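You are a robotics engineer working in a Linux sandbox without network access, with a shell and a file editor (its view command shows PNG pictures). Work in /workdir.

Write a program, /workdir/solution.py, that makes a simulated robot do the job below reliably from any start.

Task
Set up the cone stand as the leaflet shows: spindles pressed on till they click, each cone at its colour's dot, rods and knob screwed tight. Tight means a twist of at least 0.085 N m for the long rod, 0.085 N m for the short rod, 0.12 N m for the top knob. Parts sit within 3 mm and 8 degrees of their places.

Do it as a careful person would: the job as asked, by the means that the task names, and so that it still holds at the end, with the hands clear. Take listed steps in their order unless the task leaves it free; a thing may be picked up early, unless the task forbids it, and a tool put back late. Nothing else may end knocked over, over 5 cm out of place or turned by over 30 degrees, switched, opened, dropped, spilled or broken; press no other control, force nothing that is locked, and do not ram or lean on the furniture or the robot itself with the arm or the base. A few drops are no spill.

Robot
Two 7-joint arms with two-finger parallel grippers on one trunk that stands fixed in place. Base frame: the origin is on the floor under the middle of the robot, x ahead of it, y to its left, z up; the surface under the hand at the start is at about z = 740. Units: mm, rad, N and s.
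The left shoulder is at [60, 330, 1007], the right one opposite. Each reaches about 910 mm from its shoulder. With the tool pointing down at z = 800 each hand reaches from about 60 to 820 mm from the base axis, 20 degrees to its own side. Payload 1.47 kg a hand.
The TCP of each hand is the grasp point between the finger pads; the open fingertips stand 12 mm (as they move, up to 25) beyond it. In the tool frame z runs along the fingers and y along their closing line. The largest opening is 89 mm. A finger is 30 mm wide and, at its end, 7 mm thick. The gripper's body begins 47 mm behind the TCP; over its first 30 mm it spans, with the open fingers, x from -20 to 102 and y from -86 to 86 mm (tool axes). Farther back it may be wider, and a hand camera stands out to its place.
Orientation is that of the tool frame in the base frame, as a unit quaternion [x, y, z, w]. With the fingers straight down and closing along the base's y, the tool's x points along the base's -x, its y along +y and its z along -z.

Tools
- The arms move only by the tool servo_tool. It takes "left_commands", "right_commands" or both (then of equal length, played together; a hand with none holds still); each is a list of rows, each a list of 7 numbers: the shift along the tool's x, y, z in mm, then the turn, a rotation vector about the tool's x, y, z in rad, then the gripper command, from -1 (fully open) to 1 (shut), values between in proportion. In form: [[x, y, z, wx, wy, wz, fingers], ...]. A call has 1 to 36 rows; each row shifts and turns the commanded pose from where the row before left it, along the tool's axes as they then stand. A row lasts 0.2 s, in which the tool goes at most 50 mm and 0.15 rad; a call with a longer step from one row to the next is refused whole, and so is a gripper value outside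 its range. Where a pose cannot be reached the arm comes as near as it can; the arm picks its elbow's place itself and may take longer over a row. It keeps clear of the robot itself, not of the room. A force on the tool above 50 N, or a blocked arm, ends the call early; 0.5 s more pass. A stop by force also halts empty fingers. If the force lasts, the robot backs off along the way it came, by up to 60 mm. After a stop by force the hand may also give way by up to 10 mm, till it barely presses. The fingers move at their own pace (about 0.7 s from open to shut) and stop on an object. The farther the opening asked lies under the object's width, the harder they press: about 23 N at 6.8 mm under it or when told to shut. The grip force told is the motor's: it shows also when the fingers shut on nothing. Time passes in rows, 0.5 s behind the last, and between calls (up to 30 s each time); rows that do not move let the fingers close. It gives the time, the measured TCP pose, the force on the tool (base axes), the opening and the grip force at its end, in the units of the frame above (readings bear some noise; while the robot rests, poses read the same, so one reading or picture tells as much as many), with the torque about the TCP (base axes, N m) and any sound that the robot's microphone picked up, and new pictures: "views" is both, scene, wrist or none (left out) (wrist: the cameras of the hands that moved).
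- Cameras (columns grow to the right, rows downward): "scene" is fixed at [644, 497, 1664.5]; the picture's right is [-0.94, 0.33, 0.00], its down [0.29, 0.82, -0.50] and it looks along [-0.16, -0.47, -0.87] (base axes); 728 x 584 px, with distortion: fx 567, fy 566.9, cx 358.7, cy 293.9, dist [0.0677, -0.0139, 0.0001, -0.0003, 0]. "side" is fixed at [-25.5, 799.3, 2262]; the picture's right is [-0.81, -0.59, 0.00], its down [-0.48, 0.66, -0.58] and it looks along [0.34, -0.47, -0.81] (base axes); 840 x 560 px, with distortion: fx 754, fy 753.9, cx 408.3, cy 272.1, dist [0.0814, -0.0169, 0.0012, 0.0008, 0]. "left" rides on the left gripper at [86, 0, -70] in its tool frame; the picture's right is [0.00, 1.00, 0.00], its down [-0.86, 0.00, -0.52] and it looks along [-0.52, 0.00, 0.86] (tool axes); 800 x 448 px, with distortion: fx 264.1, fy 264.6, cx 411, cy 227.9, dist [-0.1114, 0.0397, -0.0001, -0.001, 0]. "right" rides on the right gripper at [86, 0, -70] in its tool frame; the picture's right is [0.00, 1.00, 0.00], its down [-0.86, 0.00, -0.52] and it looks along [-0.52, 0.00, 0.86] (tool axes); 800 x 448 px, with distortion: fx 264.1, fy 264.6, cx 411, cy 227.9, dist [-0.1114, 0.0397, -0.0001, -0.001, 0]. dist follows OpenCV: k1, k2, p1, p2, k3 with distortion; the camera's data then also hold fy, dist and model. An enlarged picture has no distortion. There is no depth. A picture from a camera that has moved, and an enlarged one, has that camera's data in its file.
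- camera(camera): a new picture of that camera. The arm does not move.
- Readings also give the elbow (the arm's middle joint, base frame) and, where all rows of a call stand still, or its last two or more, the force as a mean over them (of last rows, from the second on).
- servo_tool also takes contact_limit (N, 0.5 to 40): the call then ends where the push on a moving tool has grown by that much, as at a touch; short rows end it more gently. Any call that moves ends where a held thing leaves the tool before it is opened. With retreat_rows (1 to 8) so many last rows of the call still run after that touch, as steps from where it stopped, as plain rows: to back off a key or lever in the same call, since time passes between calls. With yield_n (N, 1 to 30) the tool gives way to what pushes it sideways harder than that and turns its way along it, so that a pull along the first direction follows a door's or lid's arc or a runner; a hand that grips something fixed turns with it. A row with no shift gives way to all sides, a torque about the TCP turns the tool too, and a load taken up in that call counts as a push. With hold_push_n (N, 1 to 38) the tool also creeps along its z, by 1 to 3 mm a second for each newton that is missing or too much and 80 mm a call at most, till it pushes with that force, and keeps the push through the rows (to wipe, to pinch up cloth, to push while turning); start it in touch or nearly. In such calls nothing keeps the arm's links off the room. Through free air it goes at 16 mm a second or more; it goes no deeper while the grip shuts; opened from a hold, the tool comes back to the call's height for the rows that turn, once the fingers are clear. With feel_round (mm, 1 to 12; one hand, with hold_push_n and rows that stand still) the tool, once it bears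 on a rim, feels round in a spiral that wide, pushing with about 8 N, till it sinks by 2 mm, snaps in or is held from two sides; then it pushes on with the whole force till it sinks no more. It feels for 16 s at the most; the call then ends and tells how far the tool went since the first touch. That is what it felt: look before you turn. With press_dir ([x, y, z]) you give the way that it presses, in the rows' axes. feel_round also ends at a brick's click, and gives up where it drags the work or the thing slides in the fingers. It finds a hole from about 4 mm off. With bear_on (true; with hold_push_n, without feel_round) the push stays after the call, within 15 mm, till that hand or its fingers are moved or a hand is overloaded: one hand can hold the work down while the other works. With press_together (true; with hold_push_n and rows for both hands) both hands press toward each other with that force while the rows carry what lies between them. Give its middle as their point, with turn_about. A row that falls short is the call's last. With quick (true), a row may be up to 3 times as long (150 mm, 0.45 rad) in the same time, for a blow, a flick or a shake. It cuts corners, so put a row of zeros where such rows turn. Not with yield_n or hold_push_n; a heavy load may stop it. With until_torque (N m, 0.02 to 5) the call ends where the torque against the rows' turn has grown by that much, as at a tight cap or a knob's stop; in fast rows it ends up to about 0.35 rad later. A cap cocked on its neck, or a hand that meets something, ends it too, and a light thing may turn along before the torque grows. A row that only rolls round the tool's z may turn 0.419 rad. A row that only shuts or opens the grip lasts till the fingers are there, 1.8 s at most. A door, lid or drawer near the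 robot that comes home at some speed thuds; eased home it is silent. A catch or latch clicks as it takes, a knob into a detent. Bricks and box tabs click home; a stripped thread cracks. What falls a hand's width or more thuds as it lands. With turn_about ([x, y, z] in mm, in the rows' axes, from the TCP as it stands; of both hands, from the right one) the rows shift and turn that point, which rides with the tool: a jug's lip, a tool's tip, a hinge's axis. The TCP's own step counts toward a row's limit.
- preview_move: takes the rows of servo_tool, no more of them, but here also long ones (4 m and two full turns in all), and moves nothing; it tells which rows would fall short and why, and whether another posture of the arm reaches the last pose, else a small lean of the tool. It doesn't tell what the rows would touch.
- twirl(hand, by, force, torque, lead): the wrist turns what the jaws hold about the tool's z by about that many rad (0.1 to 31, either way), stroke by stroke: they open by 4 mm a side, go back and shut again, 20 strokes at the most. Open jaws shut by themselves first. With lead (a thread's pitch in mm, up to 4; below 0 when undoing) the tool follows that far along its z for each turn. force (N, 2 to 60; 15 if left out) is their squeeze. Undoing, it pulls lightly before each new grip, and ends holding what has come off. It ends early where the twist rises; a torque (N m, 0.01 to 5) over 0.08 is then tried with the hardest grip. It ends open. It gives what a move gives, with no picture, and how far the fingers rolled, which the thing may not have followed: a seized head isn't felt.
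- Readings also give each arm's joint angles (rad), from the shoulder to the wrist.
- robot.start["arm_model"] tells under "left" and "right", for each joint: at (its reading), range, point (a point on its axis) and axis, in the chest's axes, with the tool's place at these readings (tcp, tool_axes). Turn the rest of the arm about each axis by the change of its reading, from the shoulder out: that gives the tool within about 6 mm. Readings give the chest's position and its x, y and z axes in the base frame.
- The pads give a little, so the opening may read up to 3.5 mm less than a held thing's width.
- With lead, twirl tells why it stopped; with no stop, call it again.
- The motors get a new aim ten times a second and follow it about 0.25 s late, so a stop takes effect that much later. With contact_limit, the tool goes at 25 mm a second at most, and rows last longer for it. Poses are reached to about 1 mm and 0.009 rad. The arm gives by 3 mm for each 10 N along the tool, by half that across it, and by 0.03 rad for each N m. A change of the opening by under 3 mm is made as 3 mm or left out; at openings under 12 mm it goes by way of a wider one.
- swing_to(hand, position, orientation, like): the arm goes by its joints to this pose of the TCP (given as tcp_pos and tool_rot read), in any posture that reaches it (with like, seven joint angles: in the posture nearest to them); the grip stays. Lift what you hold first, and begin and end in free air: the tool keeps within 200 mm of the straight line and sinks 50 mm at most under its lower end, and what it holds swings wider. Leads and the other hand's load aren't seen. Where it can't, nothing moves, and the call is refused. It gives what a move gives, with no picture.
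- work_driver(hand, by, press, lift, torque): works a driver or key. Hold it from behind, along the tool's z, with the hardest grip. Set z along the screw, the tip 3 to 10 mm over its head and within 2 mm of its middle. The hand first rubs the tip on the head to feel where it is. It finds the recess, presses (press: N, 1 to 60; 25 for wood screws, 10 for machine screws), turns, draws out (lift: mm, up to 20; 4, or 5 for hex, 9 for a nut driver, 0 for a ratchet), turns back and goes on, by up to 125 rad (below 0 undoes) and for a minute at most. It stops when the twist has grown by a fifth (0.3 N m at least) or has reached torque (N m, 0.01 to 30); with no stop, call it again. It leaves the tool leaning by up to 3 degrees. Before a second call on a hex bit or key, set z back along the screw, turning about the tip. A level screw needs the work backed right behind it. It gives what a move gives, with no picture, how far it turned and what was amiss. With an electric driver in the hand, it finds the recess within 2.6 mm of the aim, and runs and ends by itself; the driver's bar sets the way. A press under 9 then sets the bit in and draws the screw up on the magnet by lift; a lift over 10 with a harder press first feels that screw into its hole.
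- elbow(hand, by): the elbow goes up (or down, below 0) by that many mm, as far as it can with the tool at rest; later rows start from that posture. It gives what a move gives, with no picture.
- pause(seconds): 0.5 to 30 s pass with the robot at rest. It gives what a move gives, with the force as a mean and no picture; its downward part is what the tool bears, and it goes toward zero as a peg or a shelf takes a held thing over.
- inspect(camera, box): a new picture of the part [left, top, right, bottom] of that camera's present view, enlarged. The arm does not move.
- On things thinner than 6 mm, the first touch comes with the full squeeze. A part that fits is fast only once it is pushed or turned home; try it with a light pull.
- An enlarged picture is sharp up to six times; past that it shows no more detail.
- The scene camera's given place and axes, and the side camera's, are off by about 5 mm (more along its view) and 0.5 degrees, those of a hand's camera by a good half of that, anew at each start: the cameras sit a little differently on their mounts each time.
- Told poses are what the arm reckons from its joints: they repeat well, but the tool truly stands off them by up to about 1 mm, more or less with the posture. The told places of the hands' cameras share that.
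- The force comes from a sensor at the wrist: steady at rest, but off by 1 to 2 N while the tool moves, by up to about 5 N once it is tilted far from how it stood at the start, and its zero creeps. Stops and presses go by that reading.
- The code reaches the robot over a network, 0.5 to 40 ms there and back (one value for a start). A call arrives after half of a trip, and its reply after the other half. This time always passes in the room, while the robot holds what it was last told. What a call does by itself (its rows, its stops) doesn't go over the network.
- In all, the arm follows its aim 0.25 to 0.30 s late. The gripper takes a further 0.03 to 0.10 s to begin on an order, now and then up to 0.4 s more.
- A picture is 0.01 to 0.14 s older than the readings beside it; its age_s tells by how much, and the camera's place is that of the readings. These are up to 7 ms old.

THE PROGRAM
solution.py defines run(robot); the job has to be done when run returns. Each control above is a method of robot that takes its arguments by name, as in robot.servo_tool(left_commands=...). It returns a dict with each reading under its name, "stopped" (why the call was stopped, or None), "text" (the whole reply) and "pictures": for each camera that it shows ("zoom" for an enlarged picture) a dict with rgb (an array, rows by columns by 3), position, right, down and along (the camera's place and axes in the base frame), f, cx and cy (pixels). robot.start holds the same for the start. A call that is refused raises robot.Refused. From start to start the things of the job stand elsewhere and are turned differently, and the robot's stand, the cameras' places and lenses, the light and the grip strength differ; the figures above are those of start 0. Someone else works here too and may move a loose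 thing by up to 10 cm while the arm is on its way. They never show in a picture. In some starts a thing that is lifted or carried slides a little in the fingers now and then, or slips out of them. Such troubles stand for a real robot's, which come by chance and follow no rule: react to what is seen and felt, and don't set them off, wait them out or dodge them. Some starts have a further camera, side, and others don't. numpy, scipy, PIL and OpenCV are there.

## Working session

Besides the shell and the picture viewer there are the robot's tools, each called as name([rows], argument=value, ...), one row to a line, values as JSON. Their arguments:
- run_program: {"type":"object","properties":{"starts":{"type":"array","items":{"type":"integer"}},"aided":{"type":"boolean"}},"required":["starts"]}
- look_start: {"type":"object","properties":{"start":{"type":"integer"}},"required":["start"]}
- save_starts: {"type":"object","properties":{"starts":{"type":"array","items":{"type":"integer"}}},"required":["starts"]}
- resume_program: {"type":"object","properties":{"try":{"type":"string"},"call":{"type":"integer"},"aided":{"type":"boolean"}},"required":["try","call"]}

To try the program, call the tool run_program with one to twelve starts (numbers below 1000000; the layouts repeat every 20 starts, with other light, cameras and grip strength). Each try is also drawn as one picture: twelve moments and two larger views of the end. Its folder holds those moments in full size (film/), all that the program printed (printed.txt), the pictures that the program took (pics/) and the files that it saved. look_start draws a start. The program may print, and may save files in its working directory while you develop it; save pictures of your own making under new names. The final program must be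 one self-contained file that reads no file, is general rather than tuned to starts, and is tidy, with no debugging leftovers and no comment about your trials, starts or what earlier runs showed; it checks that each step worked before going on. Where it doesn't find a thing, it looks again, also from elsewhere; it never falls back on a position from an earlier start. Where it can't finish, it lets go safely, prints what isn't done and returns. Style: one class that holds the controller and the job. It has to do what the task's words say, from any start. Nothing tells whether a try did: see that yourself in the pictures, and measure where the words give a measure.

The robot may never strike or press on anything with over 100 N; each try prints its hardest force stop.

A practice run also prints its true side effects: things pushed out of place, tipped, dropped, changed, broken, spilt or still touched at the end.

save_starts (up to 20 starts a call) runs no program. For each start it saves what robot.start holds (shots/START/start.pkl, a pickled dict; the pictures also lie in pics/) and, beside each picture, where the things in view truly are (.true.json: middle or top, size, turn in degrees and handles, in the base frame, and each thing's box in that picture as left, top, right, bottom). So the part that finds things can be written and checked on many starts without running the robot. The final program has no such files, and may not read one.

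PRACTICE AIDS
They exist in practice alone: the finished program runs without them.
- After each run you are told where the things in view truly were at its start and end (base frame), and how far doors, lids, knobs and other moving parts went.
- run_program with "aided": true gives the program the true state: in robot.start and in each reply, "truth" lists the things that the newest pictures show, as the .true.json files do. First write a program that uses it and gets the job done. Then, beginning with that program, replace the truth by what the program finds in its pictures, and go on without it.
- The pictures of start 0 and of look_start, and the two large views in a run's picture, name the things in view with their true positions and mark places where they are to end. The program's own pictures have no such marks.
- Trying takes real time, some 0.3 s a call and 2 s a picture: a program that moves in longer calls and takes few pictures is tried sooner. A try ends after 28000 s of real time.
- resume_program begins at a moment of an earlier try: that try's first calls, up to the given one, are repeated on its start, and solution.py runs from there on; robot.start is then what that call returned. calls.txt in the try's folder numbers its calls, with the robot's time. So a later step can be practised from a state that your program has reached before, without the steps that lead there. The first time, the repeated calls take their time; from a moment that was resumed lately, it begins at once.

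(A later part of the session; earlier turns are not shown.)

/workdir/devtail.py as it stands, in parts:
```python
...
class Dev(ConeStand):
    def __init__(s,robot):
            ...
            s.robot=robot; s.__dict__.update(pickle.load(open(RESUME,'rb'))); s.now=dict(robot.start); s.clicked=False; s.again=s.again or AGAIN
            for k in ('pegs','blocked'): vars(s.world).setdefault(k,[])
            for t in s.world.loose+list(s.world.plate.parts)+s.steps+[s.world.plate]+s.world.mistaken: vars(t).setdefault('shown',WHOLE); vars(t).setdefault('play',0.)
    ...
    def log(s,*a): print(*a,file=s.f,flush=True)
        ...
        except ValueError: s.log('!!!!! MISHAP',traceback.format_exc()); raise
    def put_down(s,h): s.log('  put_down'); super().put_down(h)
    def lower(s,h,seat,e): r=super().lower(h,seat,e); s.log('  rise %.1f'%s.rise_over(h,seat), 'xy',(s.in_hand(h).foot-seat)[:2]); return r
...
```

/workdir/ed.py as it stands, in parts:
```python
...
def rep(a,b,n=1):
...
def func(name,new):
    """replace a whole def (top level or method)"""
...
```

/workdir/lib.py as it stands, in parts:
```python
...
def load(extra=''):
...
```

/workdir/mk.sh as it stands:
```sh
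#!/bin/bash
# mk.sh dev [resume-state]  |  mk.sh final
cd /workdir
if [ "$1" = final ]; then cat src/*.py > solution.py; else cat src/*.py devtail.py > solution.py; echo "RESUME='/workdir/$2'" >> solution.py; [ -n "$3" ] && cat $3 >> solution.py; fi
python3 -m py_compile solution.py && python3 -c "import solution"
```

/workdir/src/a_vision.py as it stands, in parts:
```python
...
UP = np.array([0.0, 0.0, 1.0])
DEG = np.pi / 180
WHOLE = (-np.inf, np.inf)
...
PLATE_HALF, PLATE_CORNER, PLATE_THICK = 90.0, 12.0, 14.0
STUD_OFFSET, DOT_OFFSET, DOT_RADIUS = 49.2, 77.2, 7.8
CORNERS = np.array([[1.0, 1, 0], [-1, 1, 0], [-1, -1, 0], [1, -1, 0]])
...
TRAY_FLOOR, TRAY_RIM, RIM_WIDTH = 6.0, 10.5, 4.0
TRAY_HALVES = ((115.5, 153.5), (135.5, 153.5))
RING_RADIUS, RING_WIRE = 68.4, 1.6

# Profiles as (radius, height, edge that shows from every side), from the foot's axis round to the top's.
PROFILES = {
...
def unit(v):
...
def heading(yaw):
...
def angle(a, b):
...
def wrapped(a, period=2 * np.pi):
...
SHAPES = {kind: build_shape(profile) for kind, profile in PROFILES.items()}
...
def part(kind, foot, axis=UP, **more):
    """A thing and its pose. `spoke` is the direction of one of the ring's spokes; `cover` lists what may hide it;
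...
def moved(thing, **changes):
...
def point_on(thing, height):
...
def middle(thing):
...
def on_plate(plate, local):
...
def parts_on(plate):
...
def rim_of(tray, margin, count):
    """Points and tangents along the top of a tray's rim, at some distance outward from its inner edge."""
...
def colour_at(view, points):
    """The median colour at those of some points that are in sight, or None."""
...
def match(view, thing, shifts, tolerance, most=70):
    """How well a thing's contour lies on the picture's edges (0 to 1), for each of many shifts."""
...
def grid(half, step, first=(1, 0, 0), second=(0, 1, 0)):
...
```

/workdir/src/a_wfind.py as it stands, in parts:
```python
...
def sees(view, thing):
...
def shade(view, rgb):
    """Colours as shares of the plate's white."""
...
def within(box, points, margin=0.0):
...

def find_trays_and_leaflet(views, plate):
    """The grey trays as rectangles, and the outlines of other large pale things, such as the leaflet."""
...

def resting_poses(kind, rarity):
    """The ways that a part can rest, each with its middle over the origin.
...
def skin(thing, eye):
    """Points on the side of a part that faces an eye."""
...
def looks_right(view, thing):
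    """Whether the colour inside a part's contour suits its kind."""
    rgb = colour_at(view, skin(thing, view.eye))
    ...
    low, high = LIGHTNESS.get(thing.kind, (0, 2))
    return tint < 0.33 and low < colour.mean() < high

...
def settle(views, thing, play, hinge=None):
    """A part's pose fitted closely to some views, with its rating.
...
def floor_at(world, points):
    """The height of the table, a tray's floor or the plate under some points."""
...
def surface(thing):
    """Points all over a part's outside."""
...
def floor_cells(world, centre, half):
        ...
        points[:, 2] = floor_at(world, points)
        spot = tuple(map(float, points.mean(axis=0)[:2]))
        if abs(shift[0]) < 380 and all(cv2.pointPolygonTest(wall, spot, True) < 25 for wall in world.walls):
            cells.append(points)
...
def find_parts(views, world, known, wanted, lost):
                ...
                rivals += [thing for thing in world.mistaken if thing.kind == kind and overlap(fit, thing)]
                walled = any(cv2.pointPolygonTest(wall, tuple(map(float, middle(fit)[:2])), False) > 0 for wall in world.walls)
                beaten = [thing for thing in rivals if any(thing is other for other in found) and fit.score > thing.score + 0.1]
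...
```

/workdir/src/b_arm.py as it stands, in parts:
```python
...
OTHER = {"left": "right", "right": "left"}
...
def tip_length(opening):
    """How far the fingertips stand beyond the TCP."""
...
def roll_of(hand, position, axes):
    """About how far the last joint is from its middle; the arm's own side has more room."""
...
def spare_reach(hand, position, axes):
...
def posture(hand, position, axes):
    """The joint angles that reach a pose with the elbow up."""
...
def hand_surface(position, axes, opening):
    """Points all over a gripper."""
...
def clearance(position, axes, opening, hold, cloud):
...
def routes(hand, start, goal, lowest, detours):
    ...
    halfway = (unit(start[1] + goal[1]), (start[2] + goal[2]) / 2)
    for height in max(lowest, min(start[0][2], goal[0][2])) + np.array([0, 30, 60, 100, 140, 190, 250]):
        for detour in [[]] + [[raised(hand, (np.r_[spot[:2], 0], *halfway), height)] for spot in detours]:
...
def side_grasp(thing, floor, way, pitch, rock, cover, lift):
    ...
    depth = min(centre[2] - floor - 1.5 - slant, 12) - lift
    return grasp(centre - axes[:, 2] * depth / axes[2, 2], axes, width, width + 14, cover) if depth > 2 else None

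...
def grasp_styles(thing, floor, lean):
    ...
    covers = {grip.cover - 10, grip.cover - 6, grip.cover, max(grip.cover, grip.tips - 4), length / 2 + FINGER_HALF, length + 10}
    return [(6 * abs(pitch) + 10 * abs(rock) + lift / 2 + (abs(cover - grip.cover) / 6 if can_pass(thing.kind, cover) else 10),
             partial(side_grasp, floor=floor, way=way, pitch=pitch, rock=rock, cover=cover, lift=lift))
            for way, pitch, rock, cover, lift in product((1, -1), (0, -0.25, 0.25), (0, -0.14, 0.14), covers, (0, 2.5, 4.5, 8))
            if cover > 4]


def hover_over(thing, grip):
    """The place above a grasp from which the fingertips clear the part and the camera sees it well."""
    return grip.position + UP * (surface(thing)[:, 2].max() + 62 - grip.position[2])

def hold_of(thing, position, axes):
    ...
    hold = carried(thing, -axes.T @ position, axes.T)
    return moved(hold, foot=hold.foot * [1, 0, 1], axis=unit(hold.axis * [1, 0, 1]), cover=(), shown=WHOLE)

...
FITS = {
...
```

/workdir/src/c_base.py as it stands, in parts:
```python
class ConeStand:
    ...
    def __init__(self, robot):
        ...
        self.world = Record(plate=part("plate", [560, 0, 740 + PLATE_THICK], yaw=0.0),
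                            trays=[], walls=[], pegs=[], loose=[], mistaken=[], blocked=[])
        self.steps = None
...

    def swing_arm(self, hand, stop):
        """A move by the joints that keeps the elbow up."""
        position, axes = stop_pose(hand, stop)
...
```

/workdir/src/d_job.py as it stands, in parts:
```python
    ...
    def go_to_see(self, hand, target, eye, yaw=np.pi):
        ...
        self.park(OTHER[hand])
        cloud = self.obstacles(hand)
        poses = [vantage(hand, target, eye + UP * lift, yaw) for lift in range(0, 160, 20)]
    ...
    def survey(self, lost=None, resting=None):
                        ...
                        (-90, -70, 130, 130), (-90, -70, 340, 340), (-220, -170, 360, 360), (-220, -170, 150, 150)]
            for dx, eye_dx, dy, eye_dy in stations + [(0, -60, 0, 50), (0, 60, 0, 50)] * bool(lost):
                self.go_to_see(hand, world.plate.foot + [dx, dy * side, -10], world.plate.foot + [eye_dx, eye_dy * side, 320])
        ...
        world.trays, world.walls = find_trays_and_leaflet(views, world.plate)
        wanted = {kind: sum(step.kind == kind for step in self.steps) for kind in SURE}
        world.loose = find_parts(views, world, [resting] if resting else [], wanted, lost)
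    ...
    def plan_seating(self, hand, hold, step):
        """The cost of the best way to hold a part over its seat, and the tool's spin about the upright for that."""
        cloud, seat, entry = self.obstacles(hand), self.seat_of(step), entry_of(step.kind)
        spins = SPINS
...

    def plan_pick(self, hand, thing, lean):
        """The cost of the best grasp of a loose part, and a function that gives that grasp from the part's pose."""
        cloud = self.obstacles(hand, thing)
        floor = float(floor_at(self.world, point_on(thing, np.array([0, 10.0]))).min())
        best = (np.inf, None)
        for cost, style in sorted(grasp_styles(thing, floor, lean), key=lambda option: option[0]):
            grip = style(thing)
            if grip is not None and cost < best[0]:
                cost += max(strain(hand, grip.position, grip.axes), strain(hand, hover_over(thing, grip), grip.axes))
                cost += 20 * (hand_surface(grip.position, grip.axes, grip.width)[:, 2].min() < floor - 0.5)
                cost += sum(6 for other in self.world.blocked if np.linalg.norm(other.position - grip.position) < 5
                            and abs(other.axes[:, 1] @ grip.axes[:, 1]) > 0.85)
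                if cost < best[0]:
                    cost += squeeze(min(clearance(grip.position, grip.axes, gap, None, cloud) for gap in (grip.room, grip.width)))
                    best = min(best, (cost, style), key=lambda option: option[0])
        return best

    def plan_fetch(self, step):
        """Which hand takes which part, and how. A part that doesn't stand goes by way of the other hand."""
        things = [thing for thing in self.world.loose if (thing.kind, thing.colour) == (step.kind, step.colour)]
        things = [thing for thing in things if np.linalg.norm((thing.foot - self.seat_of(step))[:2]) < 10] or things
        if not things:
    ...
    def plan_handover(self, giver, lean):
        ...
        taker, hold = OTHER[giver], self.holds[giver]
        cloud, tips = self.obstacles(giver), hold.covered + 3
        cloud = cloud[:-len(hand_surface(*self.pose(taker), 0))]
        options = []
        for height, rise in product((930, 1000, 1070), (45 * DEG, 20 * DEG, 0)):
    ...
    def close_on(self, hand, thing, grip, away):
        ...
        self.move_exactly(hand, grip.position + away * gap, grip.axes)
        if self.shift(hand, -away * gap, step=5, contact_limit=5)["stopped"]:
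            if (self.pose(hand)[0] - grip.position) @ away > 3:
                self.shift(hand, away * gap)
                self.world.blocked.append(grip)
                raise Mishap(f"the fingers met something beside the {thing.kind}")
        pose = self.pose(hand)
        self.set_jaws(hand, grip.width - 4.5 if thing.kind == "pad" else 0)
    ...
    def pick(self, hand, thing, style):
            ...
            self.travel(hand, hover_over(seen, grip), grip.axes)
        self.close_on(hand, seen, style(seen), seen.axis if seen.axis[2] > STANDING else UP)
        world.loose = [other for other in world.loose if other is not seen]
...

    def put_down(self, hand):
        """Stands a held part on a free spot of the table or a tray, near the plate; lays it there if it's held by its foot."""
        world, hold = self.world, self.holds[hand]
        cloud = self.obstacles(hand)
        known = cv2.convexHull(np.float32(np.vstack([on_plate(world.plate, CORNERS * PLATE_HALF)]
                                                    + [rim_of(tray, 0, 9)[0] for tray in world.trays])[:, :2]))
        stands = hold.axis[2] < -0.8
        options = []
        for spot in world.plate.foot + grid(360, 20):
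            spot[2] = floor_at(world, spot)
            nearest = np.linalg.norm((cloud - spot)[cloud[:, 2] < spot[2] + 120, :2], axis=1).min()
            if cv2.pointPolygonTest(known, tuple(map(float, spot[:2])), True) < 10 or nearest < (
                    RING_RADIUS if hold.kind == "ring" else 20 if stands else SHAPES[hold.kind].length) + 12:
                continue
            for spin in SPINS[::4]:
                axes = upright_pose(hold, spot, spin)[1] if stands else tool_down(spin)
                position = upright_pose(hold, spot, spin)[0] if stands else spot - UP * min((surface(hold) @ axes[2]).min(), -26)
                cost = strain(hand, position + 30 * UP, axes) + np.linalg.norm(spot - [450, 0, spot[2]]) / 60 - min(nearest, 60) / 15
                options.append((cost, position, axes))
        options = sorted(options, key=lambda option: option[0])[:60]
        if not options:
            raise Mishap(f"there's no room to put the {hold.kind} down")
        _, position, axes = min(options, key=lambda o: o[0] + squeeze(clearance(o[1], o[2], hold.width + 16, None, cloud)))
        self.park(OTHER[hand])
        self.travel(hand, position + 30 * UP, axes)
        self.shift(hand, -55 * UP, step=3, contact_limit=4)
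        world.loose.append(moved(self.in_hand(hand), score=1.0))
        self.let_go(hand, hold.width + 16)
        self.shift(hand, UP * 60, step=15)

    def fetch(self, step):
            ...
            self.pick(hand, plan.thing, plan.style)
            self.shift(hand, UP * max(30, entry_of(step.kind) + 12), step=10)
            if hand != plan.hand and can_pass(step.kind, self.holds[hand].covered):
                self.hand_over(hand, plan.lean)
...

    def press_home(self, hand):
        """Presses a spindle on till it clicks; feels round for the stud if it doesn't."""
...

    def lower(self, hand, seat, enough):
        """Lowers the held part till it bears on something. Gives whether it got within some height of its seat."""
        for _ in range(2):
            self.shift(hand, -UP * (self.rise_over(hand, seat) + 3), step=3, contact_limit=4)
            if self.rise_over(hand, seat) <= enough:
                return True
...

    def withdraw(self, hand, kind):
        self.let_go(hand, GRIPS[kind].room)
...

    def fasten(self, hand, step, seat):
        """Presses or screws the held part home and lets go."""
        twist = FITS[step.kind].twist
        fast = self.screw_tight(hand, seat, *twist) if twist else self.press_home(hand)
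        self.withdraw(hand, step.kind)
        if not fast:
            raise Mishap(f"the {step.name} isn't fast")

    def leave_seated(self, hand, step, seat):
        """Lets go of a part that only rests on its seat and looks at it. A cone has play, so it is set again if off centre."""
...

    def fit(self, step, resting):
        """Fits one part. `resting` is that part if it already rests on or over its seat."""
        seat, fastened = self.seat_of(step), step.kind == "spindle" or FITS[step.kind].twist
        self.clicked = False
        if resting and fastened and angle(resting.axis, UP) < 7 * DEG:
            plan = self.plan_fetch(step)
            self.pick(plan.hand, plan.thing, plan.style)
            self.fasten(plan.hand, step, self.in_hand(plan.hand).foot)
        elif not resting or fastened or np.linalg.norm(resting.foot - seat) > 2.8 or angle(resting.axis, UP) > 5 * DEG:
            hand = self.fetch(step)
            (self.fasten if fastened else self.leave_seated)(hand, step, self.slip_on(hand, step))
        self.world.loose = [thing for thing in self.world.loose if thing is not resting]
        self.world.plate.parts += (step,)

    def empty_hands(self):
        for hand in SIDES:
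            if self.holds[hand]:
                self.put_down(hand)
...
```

View /workdir/pics/a.png

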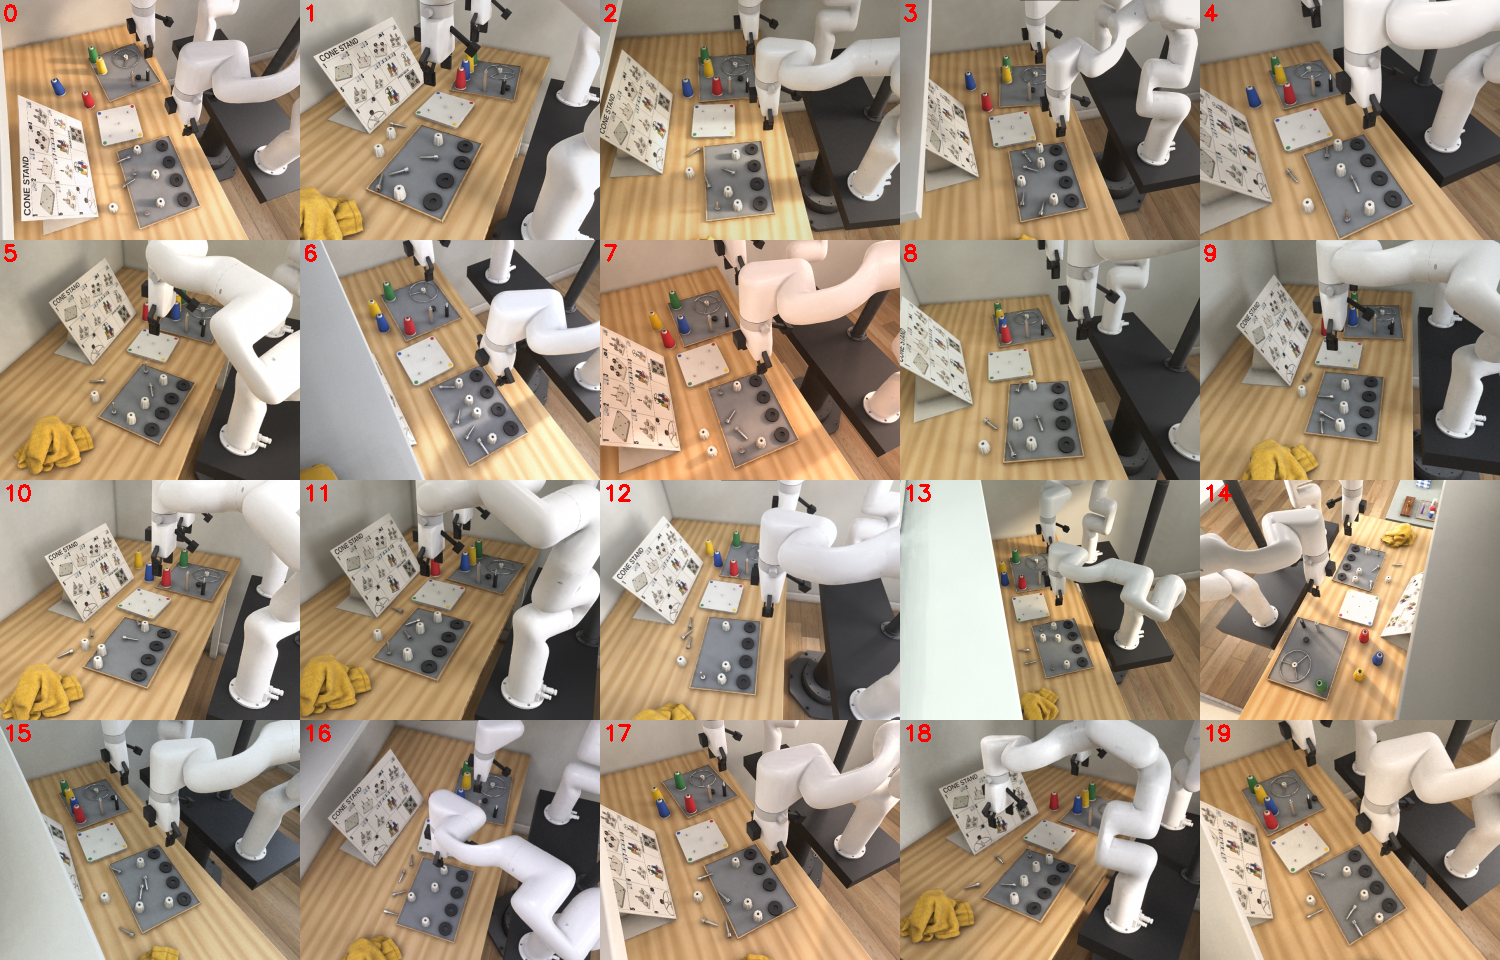

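```bash
cd /workdir && cat > fake.py <<'E'
"""offline planning harness"""
import lib,pickle,numpy as np
from scipy.spatial.transform import Rotation
S=lib.load()
class Fake(S.ConeStand):
    def __init__(s,snap):
        s.__dict__.update(pickle.load(open(f'/workdir/runs/{snap}.pkl','rb'))); s.now={}; s.path=[]; s.clicked=False
        for h in S.SIDES: s.put(h,*s.aim[h]); s.now[h+'_opening']=(1-s.jaws[h])/2*88.7
    def put(s,h,p,A):
        s.now[h+'_tcp_pos']=np.array(p); s.now[h+'_tool_rot']=Rotation.from_matrix(A).as_quat(); s.now[h+'_joint angles']=S.posture(h,p,A); s.aim[h]=(np.array(p),A)
    def call(s,*a,**k): pass
    def swing_arm(s,h,stop): s.put(h,*S.stop_pose(h,stop)); s.path.append(stop[0].round().astype(int).tolist())
    def move(s,h,p,A=None,**k): s.put(h,p,s.aim[h][1] if A is None else A); return {'stopped':None}
    def set_jaws(s,h,o): s.now[h+'_opening']=o; s.jaws[h]=1-2*o/88.7
    def grab(s,h,thing,style):
        g=style(thing); s.park(S.OTHER[h]); s.put(h,g.position,g.axes); s.now[h+'_opening']=g.width
        s.holds[h]=S.moved(S.hold_of(thing,g.position,g.axes),width=g.width,covered=g.covered); s.world.loose=[t for t in s.world.loose if t is not thing]
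E
cat > t16.py <<'E'
from fake import *
c=Fake('025_start14/st/760'); step=c.steps[0]; p=c.plan_fetch(step); h=p.picker
c.grab(h,p.thing,p.style); c.shift(h,S.UP*61); cost,spin=c.plan_seating(h,c.holds[h],step); c.path=[]
goal=S.sighting_pose(*S.upright_pose(c.holds[h],c.seat_of(step),spin),S.entry_of('cone')); print(cost,spin,goal[0],c.holds[h].foot)
c.travel(h,*goal); print(c.path)
print([(t.kind,t.foot.round(),S.surface(t)[:,2].max().round()) for t in c.world.loose])
E
OMP_NUM_THREADS=1 python3 t16.py
```

```text
0.3327379727718154 4.886921905584122 [ 553.33 -200.9   918.01] [-0.    0.   84.17]
[[660, -363, 1034], [607, -282, 1034], [553, -201, 1034], [553, -201, 918]]
[('cone', array([ 572., -284.,  740.]), np.float64(834.0)), ('cone', array([ 600., -454.,  740.]), np.float64(834.0)), ('cone', array([ 465., -548.,  746.]), np.float64(840.0)), ('ring', array([ 318., -505.,  746.]), np.float64(764.0)), ('knob', array([ 315., -383.,  746.]), np.float64(764.0))]
```

```bash
cd /workdir && python3 - <<'E'
import pickle,numpy as np
for n,off,C in ((1,(300,0),[(305,65),(385,20),(425,88),(372,134)]),(10,(0,480),[(47,552),(107,509),(140,580),(97,625)]),(12,(600,480),[(611,576),(667,514),(702,574),(675,628)])):
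    p=pickle.load(open(f'shots/{n}/start.pkl','rb'))['pictures']['scene']; h,w=p['rgb'].shape[:2]; e=np.array(p['position'])
    R=[np.array(p['along'])+np.array(p['right'])*((u-off[0])*w/300-p['cx'])/p['f']+np.array(p['down'])*((v-off[1])*h/240-p['cy'])/p['f'] for u,v in C]
    BR,BL=[e+r*(742-e[2])/r[2] for r in R[2:]]; d=(BR-BL)/np.linalg.norm(BR-BL)
    TL=e+R[0]*((BL-e)@d)/(R[0]@d); TR=e+R[1]*((BR-e)@d)/(R[1]@d)
    print(n,BL.round(),BR.round(),(TL-BL).round(),(TR-BR).round())
E
```

```text
1 [679. 201. 742.] [ 651. -148.  742.] [247. -19. 210.] [174. -14. 271.]
10 [690. 215. 742.] [ 683. -199.  742.] [194.  -4. 292.] [167.  -3. 345.]
12 [827. 108. 742.] [ 800. -238.  742.] [155. -12. 284.] [ 98.  -7. 330.]
```

```bash
cd /workdir && cat > t17.py <<'E'
import vw,pickle,numpy as np,viz
S=vw.S
run='025_start12'
w=pickle.load(open(f'runs/{run}/st/847.pkl','rb'))['world']
V=[vw.view(run,i) for i in range(129,149)]
t=S.part('long rod',[457.7,-28.4,740.1]); r=S.settle(V,t,0); print(r.foot,r.score)
for v in V:
    if S.sees(v,r):
        c=S.shade(v,S.colour_at(v,S.skin(r,v.eye))); print(v.eye.round(),S.match(v,r,np.zeros((1,3)),1.3,200),c.round(2),np.ptp(c)/(c.max()+.1))
viz.sheet([viz.draw(S,v,[r]) for v in V if S.sees(v,r)][:4],2,'pics/a.png',.7)
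E
OMP_NUM_THREADS=1 python3 t17.py
```

```text
[456.21 -30.06 740.08] 0.3670260668973472
[ 486.   59. 1072.] [0.66] [0.71 0.58 0.43] 0.34466568354505717
[ 486. -237. 1067.] [0.56] [0.7  0.57 0.42] 0.3512124793589324
```

View /workdir/pics/a.png

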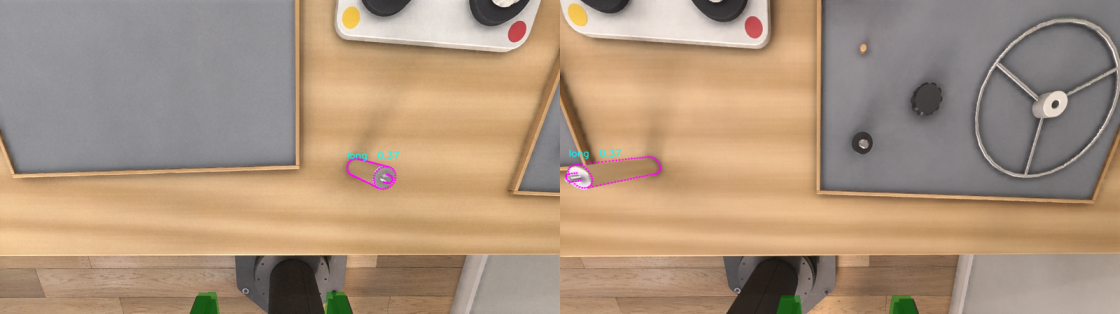

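```bash
cd /workdir && grep -H HOLD runs/02[25]_*/log.txt runs/019*/log.txt | python3 -c "
import sys,re,numpy as np
seen=set()
for l in sys.stdin:
    m=re.search(r'runs/(\w+)/.*HOLD (\d+) (\w+).*\[(.*)\] tilt (\d+) (\d+)',l)
    if not m: continue
    d=np.array(m[4].split(),float); k=(m[1],m[4])
    if k not in seen and (np.linalg.norm(d)>2.6 or abs(int(m[5])-int(m[6]))>2): seen.add(k); print(m[1],m[2],m[3],d,m[5],m[6],end=' | ')
"
```

```text
025_start14 55 spindle [ 0.2 -1.3  2.6] 1 0 | 025_start16 99 pad [ 1.4 -0.6 -2.3] 0 0 | 025_start16 103 pad [ 1.7  0.2 -3.4] 0 0 | 025_start16 115 holder [ 1.8  0.4 -2.1] 0 0 | 019_start3 75 pad [-0.24  1.84 -2.64] 2 0 | 019_start5 56 spindle [ -6.22   0.52 -14.56] 4 0 | 
```

```bash
cd /workdir && cp -r src src_025 && python3 - <<'E'
from ed import *
# --- shiny rod
rep('''    return tint < 0.33 and low < colour.mean() < high''','''    return tint < (0.48 if thing.kind == "long rod" else 0.33) and low < colour.mean() < high''')
rep('''    """Whether the colour inside a part's contour suits its kind."""''','''    """Whether the colour inside a part's contour suits its kind. The long rod mirrors what it stands on."""''')
# --- easel
rep('''def resting_poses(kind, rarity):''','''def easel_points(outline, table):
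    """Points all over a board that leans back within an outline, as the leaflet does, and down its sides."""
    corners = cv2.approxPolyDP(outline, 8, True)[:, 0]
    sides = np.roll(corners, -1, axis=0) - corners
    front = sides[np.argmax(abs(sides[:, 1]) * (corners[:, 0] + sides[:, 0] / 2 <= outline[:, 0].mean()))]
    back = unit(np.array([front[1], -front[0]]) * np.sign(front[1]))
    edge = np.vstack([np.linspace(a, b, int(np.linalg.norm(b - a) / 10) + 2) for a, b in zip(outline, np.roll(outline, 1, 0))])
    face = [spot for spot in outline.mean(axis=0) + grid(400, 10)[:, :2] if inside(outline, spot) > 0]
    spots = np.vstack([edge] + face)
    tops = np.minimum(10 + EASEL_SLOPE * (spots @ back - (edge @ back).min()), EASEL_HEIGHT)
    skirts = [[*spot, height] for spot, top in zip(edge, tops) for height in np.arange(0, top, 12)]
    return np.vstack([np.c_[spots, tops], skirts]) + UP * table


def resting_poses(kind, rarity):''')
rep('''def find_trays_and_leaflet(views, plate):''','''def inside(outline, point):
    """How far a point is inside an outline on the table; below 0 outside it."""
    return cv2.pointPolygonTest(outline, (float(point[0]), float(point[1])), True)


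def find_trays_and_leaflet(views, plate):''')
rep('''RING_RADIUS, RING_WIRE = 68.4, 1.6
''','''RING_RADIUS, RING_WIRE = 68.4, 1.6
EASEL_SLOPE, EASEL_HEIGHT = 2.1, 320.0
''')
rep('''        spot = tuple(map(float, points.mean(axis=0)[:2]))
        if abs(shift[0]) < 380 and all(cv2.pointPolygonTest(wall, spot, True) < 25 for wall in world.walls):''',
'''        if -310 < shift[0] < 455 and all(inside(wall, centre + shift) < 25 for wall in world.walls):''')
rep('''any(cv2.pointPolygonTest(wall, tuple(map(float, middle(fit)[:2])), False) > 0 for wall in world.walls)''','''any(inside(wall, middle(fit)) > 0 for wall in world.walls)''')
rep('''trays=[], walls=[], pegs=[]''','''trays=[], walls=[], easel=np.zeros((0, 3)), pegs=[]''')
rep('''        wanted = {kind: sum(step.kind''','''        world.easel = np.vstack([world.easel[:0]] + [easel_points(wall, world.plate.foot[2] - PLATE_THICK) for wall in world.walls])
        wanted = {kind: sum(step.kind''')
rep('''            for dx, eye_dx, dy, eye_dy in stations + [(0, -60, 0, 50), (0, 60, 0, 50)] * bool(lost):''',
'''            further = [(0, -60, 0, 50), (0, 60, 0, 50), (-170, -130, -10, 20), (290, 100, 250, 240), (250, 70, 470, 370)]
            for dx, eye_dx, dy, eye_dy in stations + (further if lost else []):''')
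func("obstacles",'''
    def obstacles(self, hand=None, but=None):
        """Points on all that a hand might run into; on the other hand too if it's said which one moves."""
        world, plate = self.world, self.world.plate
        clouds = [surface(thing) for thing in world.loose + world.pegs + parts_on(plate) if thing is not but]
        clouds += [rim_of(tray, margin, 80)[0] for tray in world.trays for margin in (0, RIM_WIDTH)]
        clouds += [on_plate(plate, grid(PLATE_HALF, 9)), on_plate(plate, np.vstack([CORNERS * STUD_OFFSET + 8 * UP, 10 * UP]))]
        clouds += [hand_surface(*self.pose(OTHER[hand]), self.opening(OTHER[hand]))] if hand else []
        return np.vstack(clouds + [world.easel])
''')
rep('''cloud, seat, entry = self.obstacles(hand), self.seat_of(step)''','''cloud, seat, entry = self.obstacles(), self.seat_of(step)''')
rep('''        cloud, tips = self.obstacles(giver), hold.covered + 3
        cloud = cloud[:-len(hand_surface(*self.pose(taker), 0))]
''','''        cloud, tips = self.obstacles(), hold.covered + 3
''')
func("travel",'''
    def plan_route(self, hand, position, axes):
        """The shortest way to a pose that keeps clear of everything, and by how much it falls short of that, if at all.

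        A load is carried low. An empty hand crosses over all loose things nearby, as they may have been moved.
        """
        here, here_axes = self.pose(hand)
        cloud, hold, opening = self.obstacles(hand), self.holds[hand], self.opening(hand)
        start = (here, here_axes[:, 2], self.roll(hand) + wrapped(roll_of(hand, here, here_axes) - self.roll(hand)))
        goal = (position, axes[:, 2], roll_of(hand, position, axes))
        ends = [(stop[0], clearance(*stop_pose(hand, stop), opening, hold, cloud) - 1) for stop in (start, goal)]

        def shortfall(stop):
            pose = stop_pose(hand, stop)
            needed = min(16, *(room + 0.15 * np.linalg.norm(stop[0] - end) for end, room in ends))
            return max(needed - clearance(*pose, opening, hold, cloud), -spare_reach(hand, *pose) - 3)

        line, centre = np.linspace(here, position, 12)[:, :2], self.world.plate.foot
        tops = [surface(thing)[:, 2].max() for thing in self.world.loose
                if not hold and np.linalg.norm(line - thing.foot[:2], axis=1).min() < 190]
        lowest = max(tops + [centre[2]]) + 17 + max(30, hold.foot[2] if hold else 0)
        detours = [centre + 150 * heading(a * DEG) for a in (90, 135, 180, 225, 270)] + [(here + position) / 2 - [130, 0, 0]]
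        best = (None, np.inf)
        for route in routes(hand, start, goal, lowest, detours):
            worst = 0.0
            for stop in stops_along(route, 14):
                worst = max(worst, shortfall(stop))
                if worst >= best[1]:
                    break
            best = min(best, (route, worst), key=lambda option: option[1])
            if worst == 0:
                break
        return best

    def travel(self, hand, position, axes):
        route, shortfall = self.plan_route(hand, position, axes)
        if shortfall > 13:
            raise Mishap("there's no clear way for the arm")
        for stop in stops_along(route, 150):
            self.swing_arm(hand, stop)
        self.call("pause", seconds=0.5)
        self.aim[hand] = self.pose(hand)
        if np.linalg.norm(self.pose(hand)[0] - position) > 10:
            raise Mishap("the arm didn't get where it was sent")
''')
rep("np.array([0, 30, 60, 100, 140, 190, 250])","np.array([0, 20, 45, 70, 100, 135, 175, 220, 280])")
rep('''    def swing_arm(self, hand, stop):
        """A move''','''    def feel_along(self, hand, goal, enough, limit=4):
        """Goes gently straight toward a goal till it meets something. Gives whether it got within some distance of it.

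        A stop farther off is tried again, as the force reading wavers while the tool moves.
        """
        way = unit(goal - self.pose(hand)[0])
        for _ in range(3):
            self.shift(hand, way * (way @ (goal - self.pose(hand)[0])), step=4, contact_limit=limit)
            if way @ (goal - self.pose(hand)[0]) <= enough:
                return True
        return False

    def swing_arm(self, hand, stop):
        """A move''')
rep('''        if self.shift(hand, -away * gap, step=5, contact_limit=5)["stopped"]:
            if (self.pose(hand)[0] - grip.position) @ away > 3:
                self.shift(hand, away * gap)
                self.world.blocked.append(grip)
                raise Mishap(f"the fingers met something beside the {thing.kind}")
''','''        if not self.feel_along(hand, self.pose(hand)[0] - away * gap, 3, limit=5):
            self.shift(hand, away * gap)
            self.world.blocked.append(grip)
            raise Mishap(f"the fingers met something beside the {thing.kind}")
''')
func("lower",'''
    def lower(self, hand, seat, enough):
        """Lowers the held part till it bears on something. Gives whether it got within some height of its seat."""
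        return self.feel_along(hand, self.pose(hand)[0] - UP * (self.rise_over(hand, seat) + 3), enough + 3)
''')
# --- pressing
func("press_home",'''
    def push(self, hand, force):
        """Pushes straight down in small steps, against the arm's sideways give, till a click or some force; then eases off."""
        start, rest = self.pose(hand)[0], np.array(self.now[hand + "_ft_force"])
        sent = start
        for _ in range(36):
            load = self.now[hand + "_ft_force"] - rest
            if self.clicked or load[2] > force:
                break
            step = (start + 0.25 * load - self.pose(hand)[0]) * [0.8, 0.8, 0] - 1.5 * UP
            sent = sent + step
            self.shift(hand, step)
        self.shift(hand, self.pose(hand)[0] - sent)
        self.aim[hand] = self.pose(hand)

    def press_home(self, hand):
        """Presses a spindle on till it clicks; feels round for the stud if it doesn't."""
        self.push(hand, 24)
        if not self.clicked:
            self.servo(hand, self.still(hand, 6), hold_push_n=20, feel_round=4, press_dir=(-self.pose(hand)[1][2]).tolist())
        if not self.clicked:
            self.push(hand, 36)
''')
func("fasten",'''
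    def fasten(self, hand, step, seat):
        """Presses or screws the held part home and lets go."""
        twist = FITS[step.kind].twist
        tight = self.screw_tight(hand, seat, *twist) if twist else self.press_home(hand)
        self.withdraw(hand, step.kind, seat)
        if not (tight if twist else self.clicked):
            raise Mishap(f"the {step.name} isn't fast")
''')
func("withdraw",'''
    def withdraw(self, hand, kind, seat):
        self.let_go(hand, GRIPS[kind].room)
        height = seat[2] + SHAPES[kind].length + 30 + tip_length(GRIPS[kind].width)
        for _ in range(2):
            if self.pose(hand)[0][2] < height - 3:
                self.shift(hand, UP * (height - self.pose(hand)[0][2]), step=12)
''')
rep("            self.withdraw(hand, step.kind)\n","            self.withdraw(hand, step.kind, seat)\n")
func("fit",'''
    def fit(self, step, resting):
        """Fits one part. `resting` is that part if it already rests on or over its seat."""
        seat, fastened = self.seat_of(step), step.kind == "spindle" or FITS[step.kind].twist
        straight = resting is not None and angle(resting.axis, UP) < 6 * DEG
        home = straight and np.linalg.norm(resting.foot - seat) < 2.8 and (self.clicked or not fastened)
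        if straight and fastened and not home:
            plan = self.plan_fetch(step)
            self.pick(plan.hand, plan.thing, plan.style)
            self.fasten(plan.hand, step, self.in_hand(plan.hand).foot)
        elif not home:
            hand = self.fetch(step)
            (self.fasten if fastened else self.leave_seated)(hand, step, self.slip_on(hand, step))
        self.world.loose = [thing for thing in self.world.loose if thing is not resting]
        self.world.plate.parts += (step,)
        self.clicked = False
''')
rep('''            self.shift(hand, UP * max(30, entry_of(step.kind) + 12), step=10)
''','''            on_a_seat = within(moved(self.world.plate, half=PLATE_HALF), plan.thing.foot)
            self.shift(hand, UP * max(30, (entry_of(step.kind) + 12) * on_a_seat), step=10)
''')
# --- far grasps
rep('''    return [(6 * abs(pitch) + 10 * abs(rock) + lift / 2 + (abs(cover - grip.cover) / 6 if can_pass(thing.kind, cover) else 10),
             partial(side_grasp, floor=floor, way=way, pitch=pitch, rock=rock, cover=cover, lift=lift))
            for way, pitch, rock, cover, lift in product((1, -1), (0, -0.25, 0.25), (0, -0.14, 0.14), covers, (0, 2.5, 4.5, 8))
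            if cover > 4]''','''    pitches, rocks = (0, -0.25, 0.25, -0.5, 0.5, -0.75, 0.75), (0, -0.14, 0.14, -0.3, 0.3, -0.5, 0.5)
    return [(6 * abs(pitch) + 10 * abs(rock) + lift / 2
             + (abs(cover - grip.cover) / 6 if can_pass(thing.kind, cover) and abs(pitch) < 0.3 else 10),
             partial(side_grasp, floor=floor, way=way, pitch=pitch, rock=rock, cover=cover, lift=lift))
            for way, pitch, rock, cover, lift in product((1, -1), pitches, rocks, covers, (0, 2.5, 4.5, 8)) if cover > 4]''')
rep('''    return grasp(centre - axes[:, 2] * depth / axes[2, 2], axes, width, width + 14, cover) if depth > 2 else None''',
'''    covered = cover if abs(pitch) < 0.3 else np.inf
    return grasp(centre + axes[:, 2] * depth / -axes[2, 2], axes, width, width + 14, covered) if depth > 2 else None''')
rep('''    return grip.position + UP * (surface(thing)[:, 2].max() + 62 - grip.position[2])''',
'''    way = approach(thing, grip)
    return grip.position + way / way[2] * (surface(thing)[:, 2].max() + 62 - grip.position[2])''')
rep('''def hover_over(thing, grip):''','''def approach(thing, grip):
    """The direction from which the fingers come to a part."""
    return thing.axis if thing.axis[2] > STANDING else -grip.axes[:, 2]


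def hover_over(thing, grip):''')
rep('''        self.close_on(hand, seen, style(seen), seen.axis if seen.axis[2] > STANDING else UP)''','''        self.close_on(hand, seen, style(seen), approach(seen, style(seen)))''')
rep('''    return moved(hold, foot=hold.foot * [1, 0, 1], axis=unit(hold.axis * [1, 0, 1]), cover=(), shown=WHOLE)''',
'''    axis = unit(hold.axis * [1, 0, 1])
    return moved(hold, foot=hold.foot * [1, 0, 1], axis=axis, up=axis if axis[2] < -0.8 < thing.axis[2] - 1 else axes[2], cover=(), shown=WHOLE)''')
func("plan_pick",'''
    def plan_pick(self, hand, thing, lean):
        """The cost of the best grasp of a loose part, and a function that gives that grasp from the part's pose."""
        world, cloud = self.world, self.obstacles(but=thing)
        floor = float(floor_at(world, point_on(thing, np.array([0, 10.0]))).min())
        best = (np.inf, None)
        for cost, style in sorted(grasp_styles(thing, floor, lean), key=lambda option: option[0]):
            grip = style(thing) if cost < best[0] else None
            if grip is None or strain(hand, grip.position, grip.axes) == np.inf:
                continue
            places = (grip.position, hover_over(thing, grip))
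            cost += max(strain(hand, place, grip.axes) for place in places)
            cost += 20 * (hand_surface(grip.position, grip.axes, grip.width)[:, 2].min() < floor - 0.5)
            cost += sum(6 for other in world.blocked if np.linalg.norm(other.position - grip.position) < 5
                        and abs(other.axes[:, 1] @ grip.axes[:, 1]) > 0.85)
            if cost < best[0] and min(clearance(place, grip.axes, grip.room, None, world.easel) for place in places) > 4:
                cost += squeeze(min(clearance(place, grip.axes, gap, None, cloud)
                                    for place, gap in zip(places + places[:1], (grip.room, grip.room, grip.width))))
                best = min(best, (cost, style), key=lambda option: option[0])
        return best
''')
func("put_down",'''
    def put_down(self, hand):
        """Sets a held part on a free spot of a tray or the table: standing if it's held from its top, else as it was."""
        world, hold, cloud = self.world, self.holds[hand], self.obstacles()
        known = cv2.convexHull(np.float32(np.vstack([on_plate(world.plate, CORNERS * PLATE_HALF)]
                                                    + [rim_of(tray, 0, 9)[0] for tray in world.trays])[:, :2]))
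        body = surface(hold) - middle(hold)
        radius = np.linalg.norm(np.cross(body, hold.up), axis=1).max()
        level = moved(hold, foot=middle(hold) + hold.up * (body @ hold.up).min(), axis=hold.up)
        options = []
        for spot in world.plate.foot + grid(360, 20):
            spot[2] = floor_at(world, spot)
            room = np.linalg.norm((cloud - spot)[cloud[:, 2] < spot[2] + 120, :2], axis=1).min() - radius
            if inside(known, spot) > 45 and room > 12:
                for position, axes in (upright_pose(level, spot, spin) for spin in SPINS[::4]):
                    cost = strain(hand, position + 30 * UP, axes) + np.linalg.norm(spot[:2] - [450, 0]) / 60 - min(room, 45) / 15
                    options.append((cost + 1.5 * (spot[2] < world.plate.foot[2] - PLATE_THICK + 1), position, axes))
        options = sorted(options, key=lambda option: option[0])[:60]
        if not options or options[0][0] == np.inf:
            raise Mishap(f"there's no room to put the {hold.kind} down")
        _, position, axes = min(options, key=lambda o: o[0] + squeeze(clearance(o[1], o[2], hold.width + 16, None, cloud)))
        self.park(OTHER[hand])
        self.travel(hand, position + 30 * UP, axes)
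        self.feel_along(hand, position - 22 * UP, 25)
        thing = self.in_hand(hand)
        world.loose.append(moved(thing, foot=thing.foot + UP * (position[2] - self.pose(hand)[0][2]), score=1.0, play=0.0))
        self.let_go(hand, hold.width + 16)
        self.shift(hand, UP * 60, step=15)
''')
# dev
rep('''    def put_down(s,h):''','''    def plan_route(s,h,p,A):
        r=super().plan_route(h,p,A)
        if r[1]>2: s.log('  SHORTFALL %.1f'%r[1],h,s.pose(h)[0],p)
        return r
    def put_down(s,h):''')
rep('''            for k in ('pegs','blocked')''','''            if not hasattr(s.world,'easel'): s.world.easel=np.vstack([easel_points(w,740) for w in s.world.walls])
            for k in ('pegs','blocked')''')
E
sed -i "s/s.clicked=False$/s.clicked=False\n        if not hasattr(s.world,'easel'): s.world.easel=np.vstack([S.easel_points(w,740) for w in s.world.walls])/" fake.py
./mk.sh dev; OMP_NUM_THREADS=1 python3 t16.py; grep -n "axis\[2\] < -0.8" -r src
```

```text
0.3327379727718154 4.886921905584122 [ 553.33 -200.9   918.01] [-0.    0.   84.17]
[[660, -363, 955], [607, -282, 955], [553, -201, 955], [553, -201, 918]]
[('cone', array([ 572., -284.,  740.]), np.float64(834.0)), ('cone', array([ 600., -454.,  740.]), np.float64(834.0)), ('cone', array([ 465., -548.,  746.]), np.float64(840.0)), ('ring', array([ 318., -505.,  746.]), np.float64(764.0)), ('knob', array([ 315., -383.,  746.]), np.float64(764.0))]
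src/b_arm.py:268:    return moved(hold, foot=hold.foot * [1, 0, 1], axis=axis, up=axis if axis[2] < -0.8 < thing.axis[2] - 1 else axes[2], cover=(), shown=WHOLE)
```

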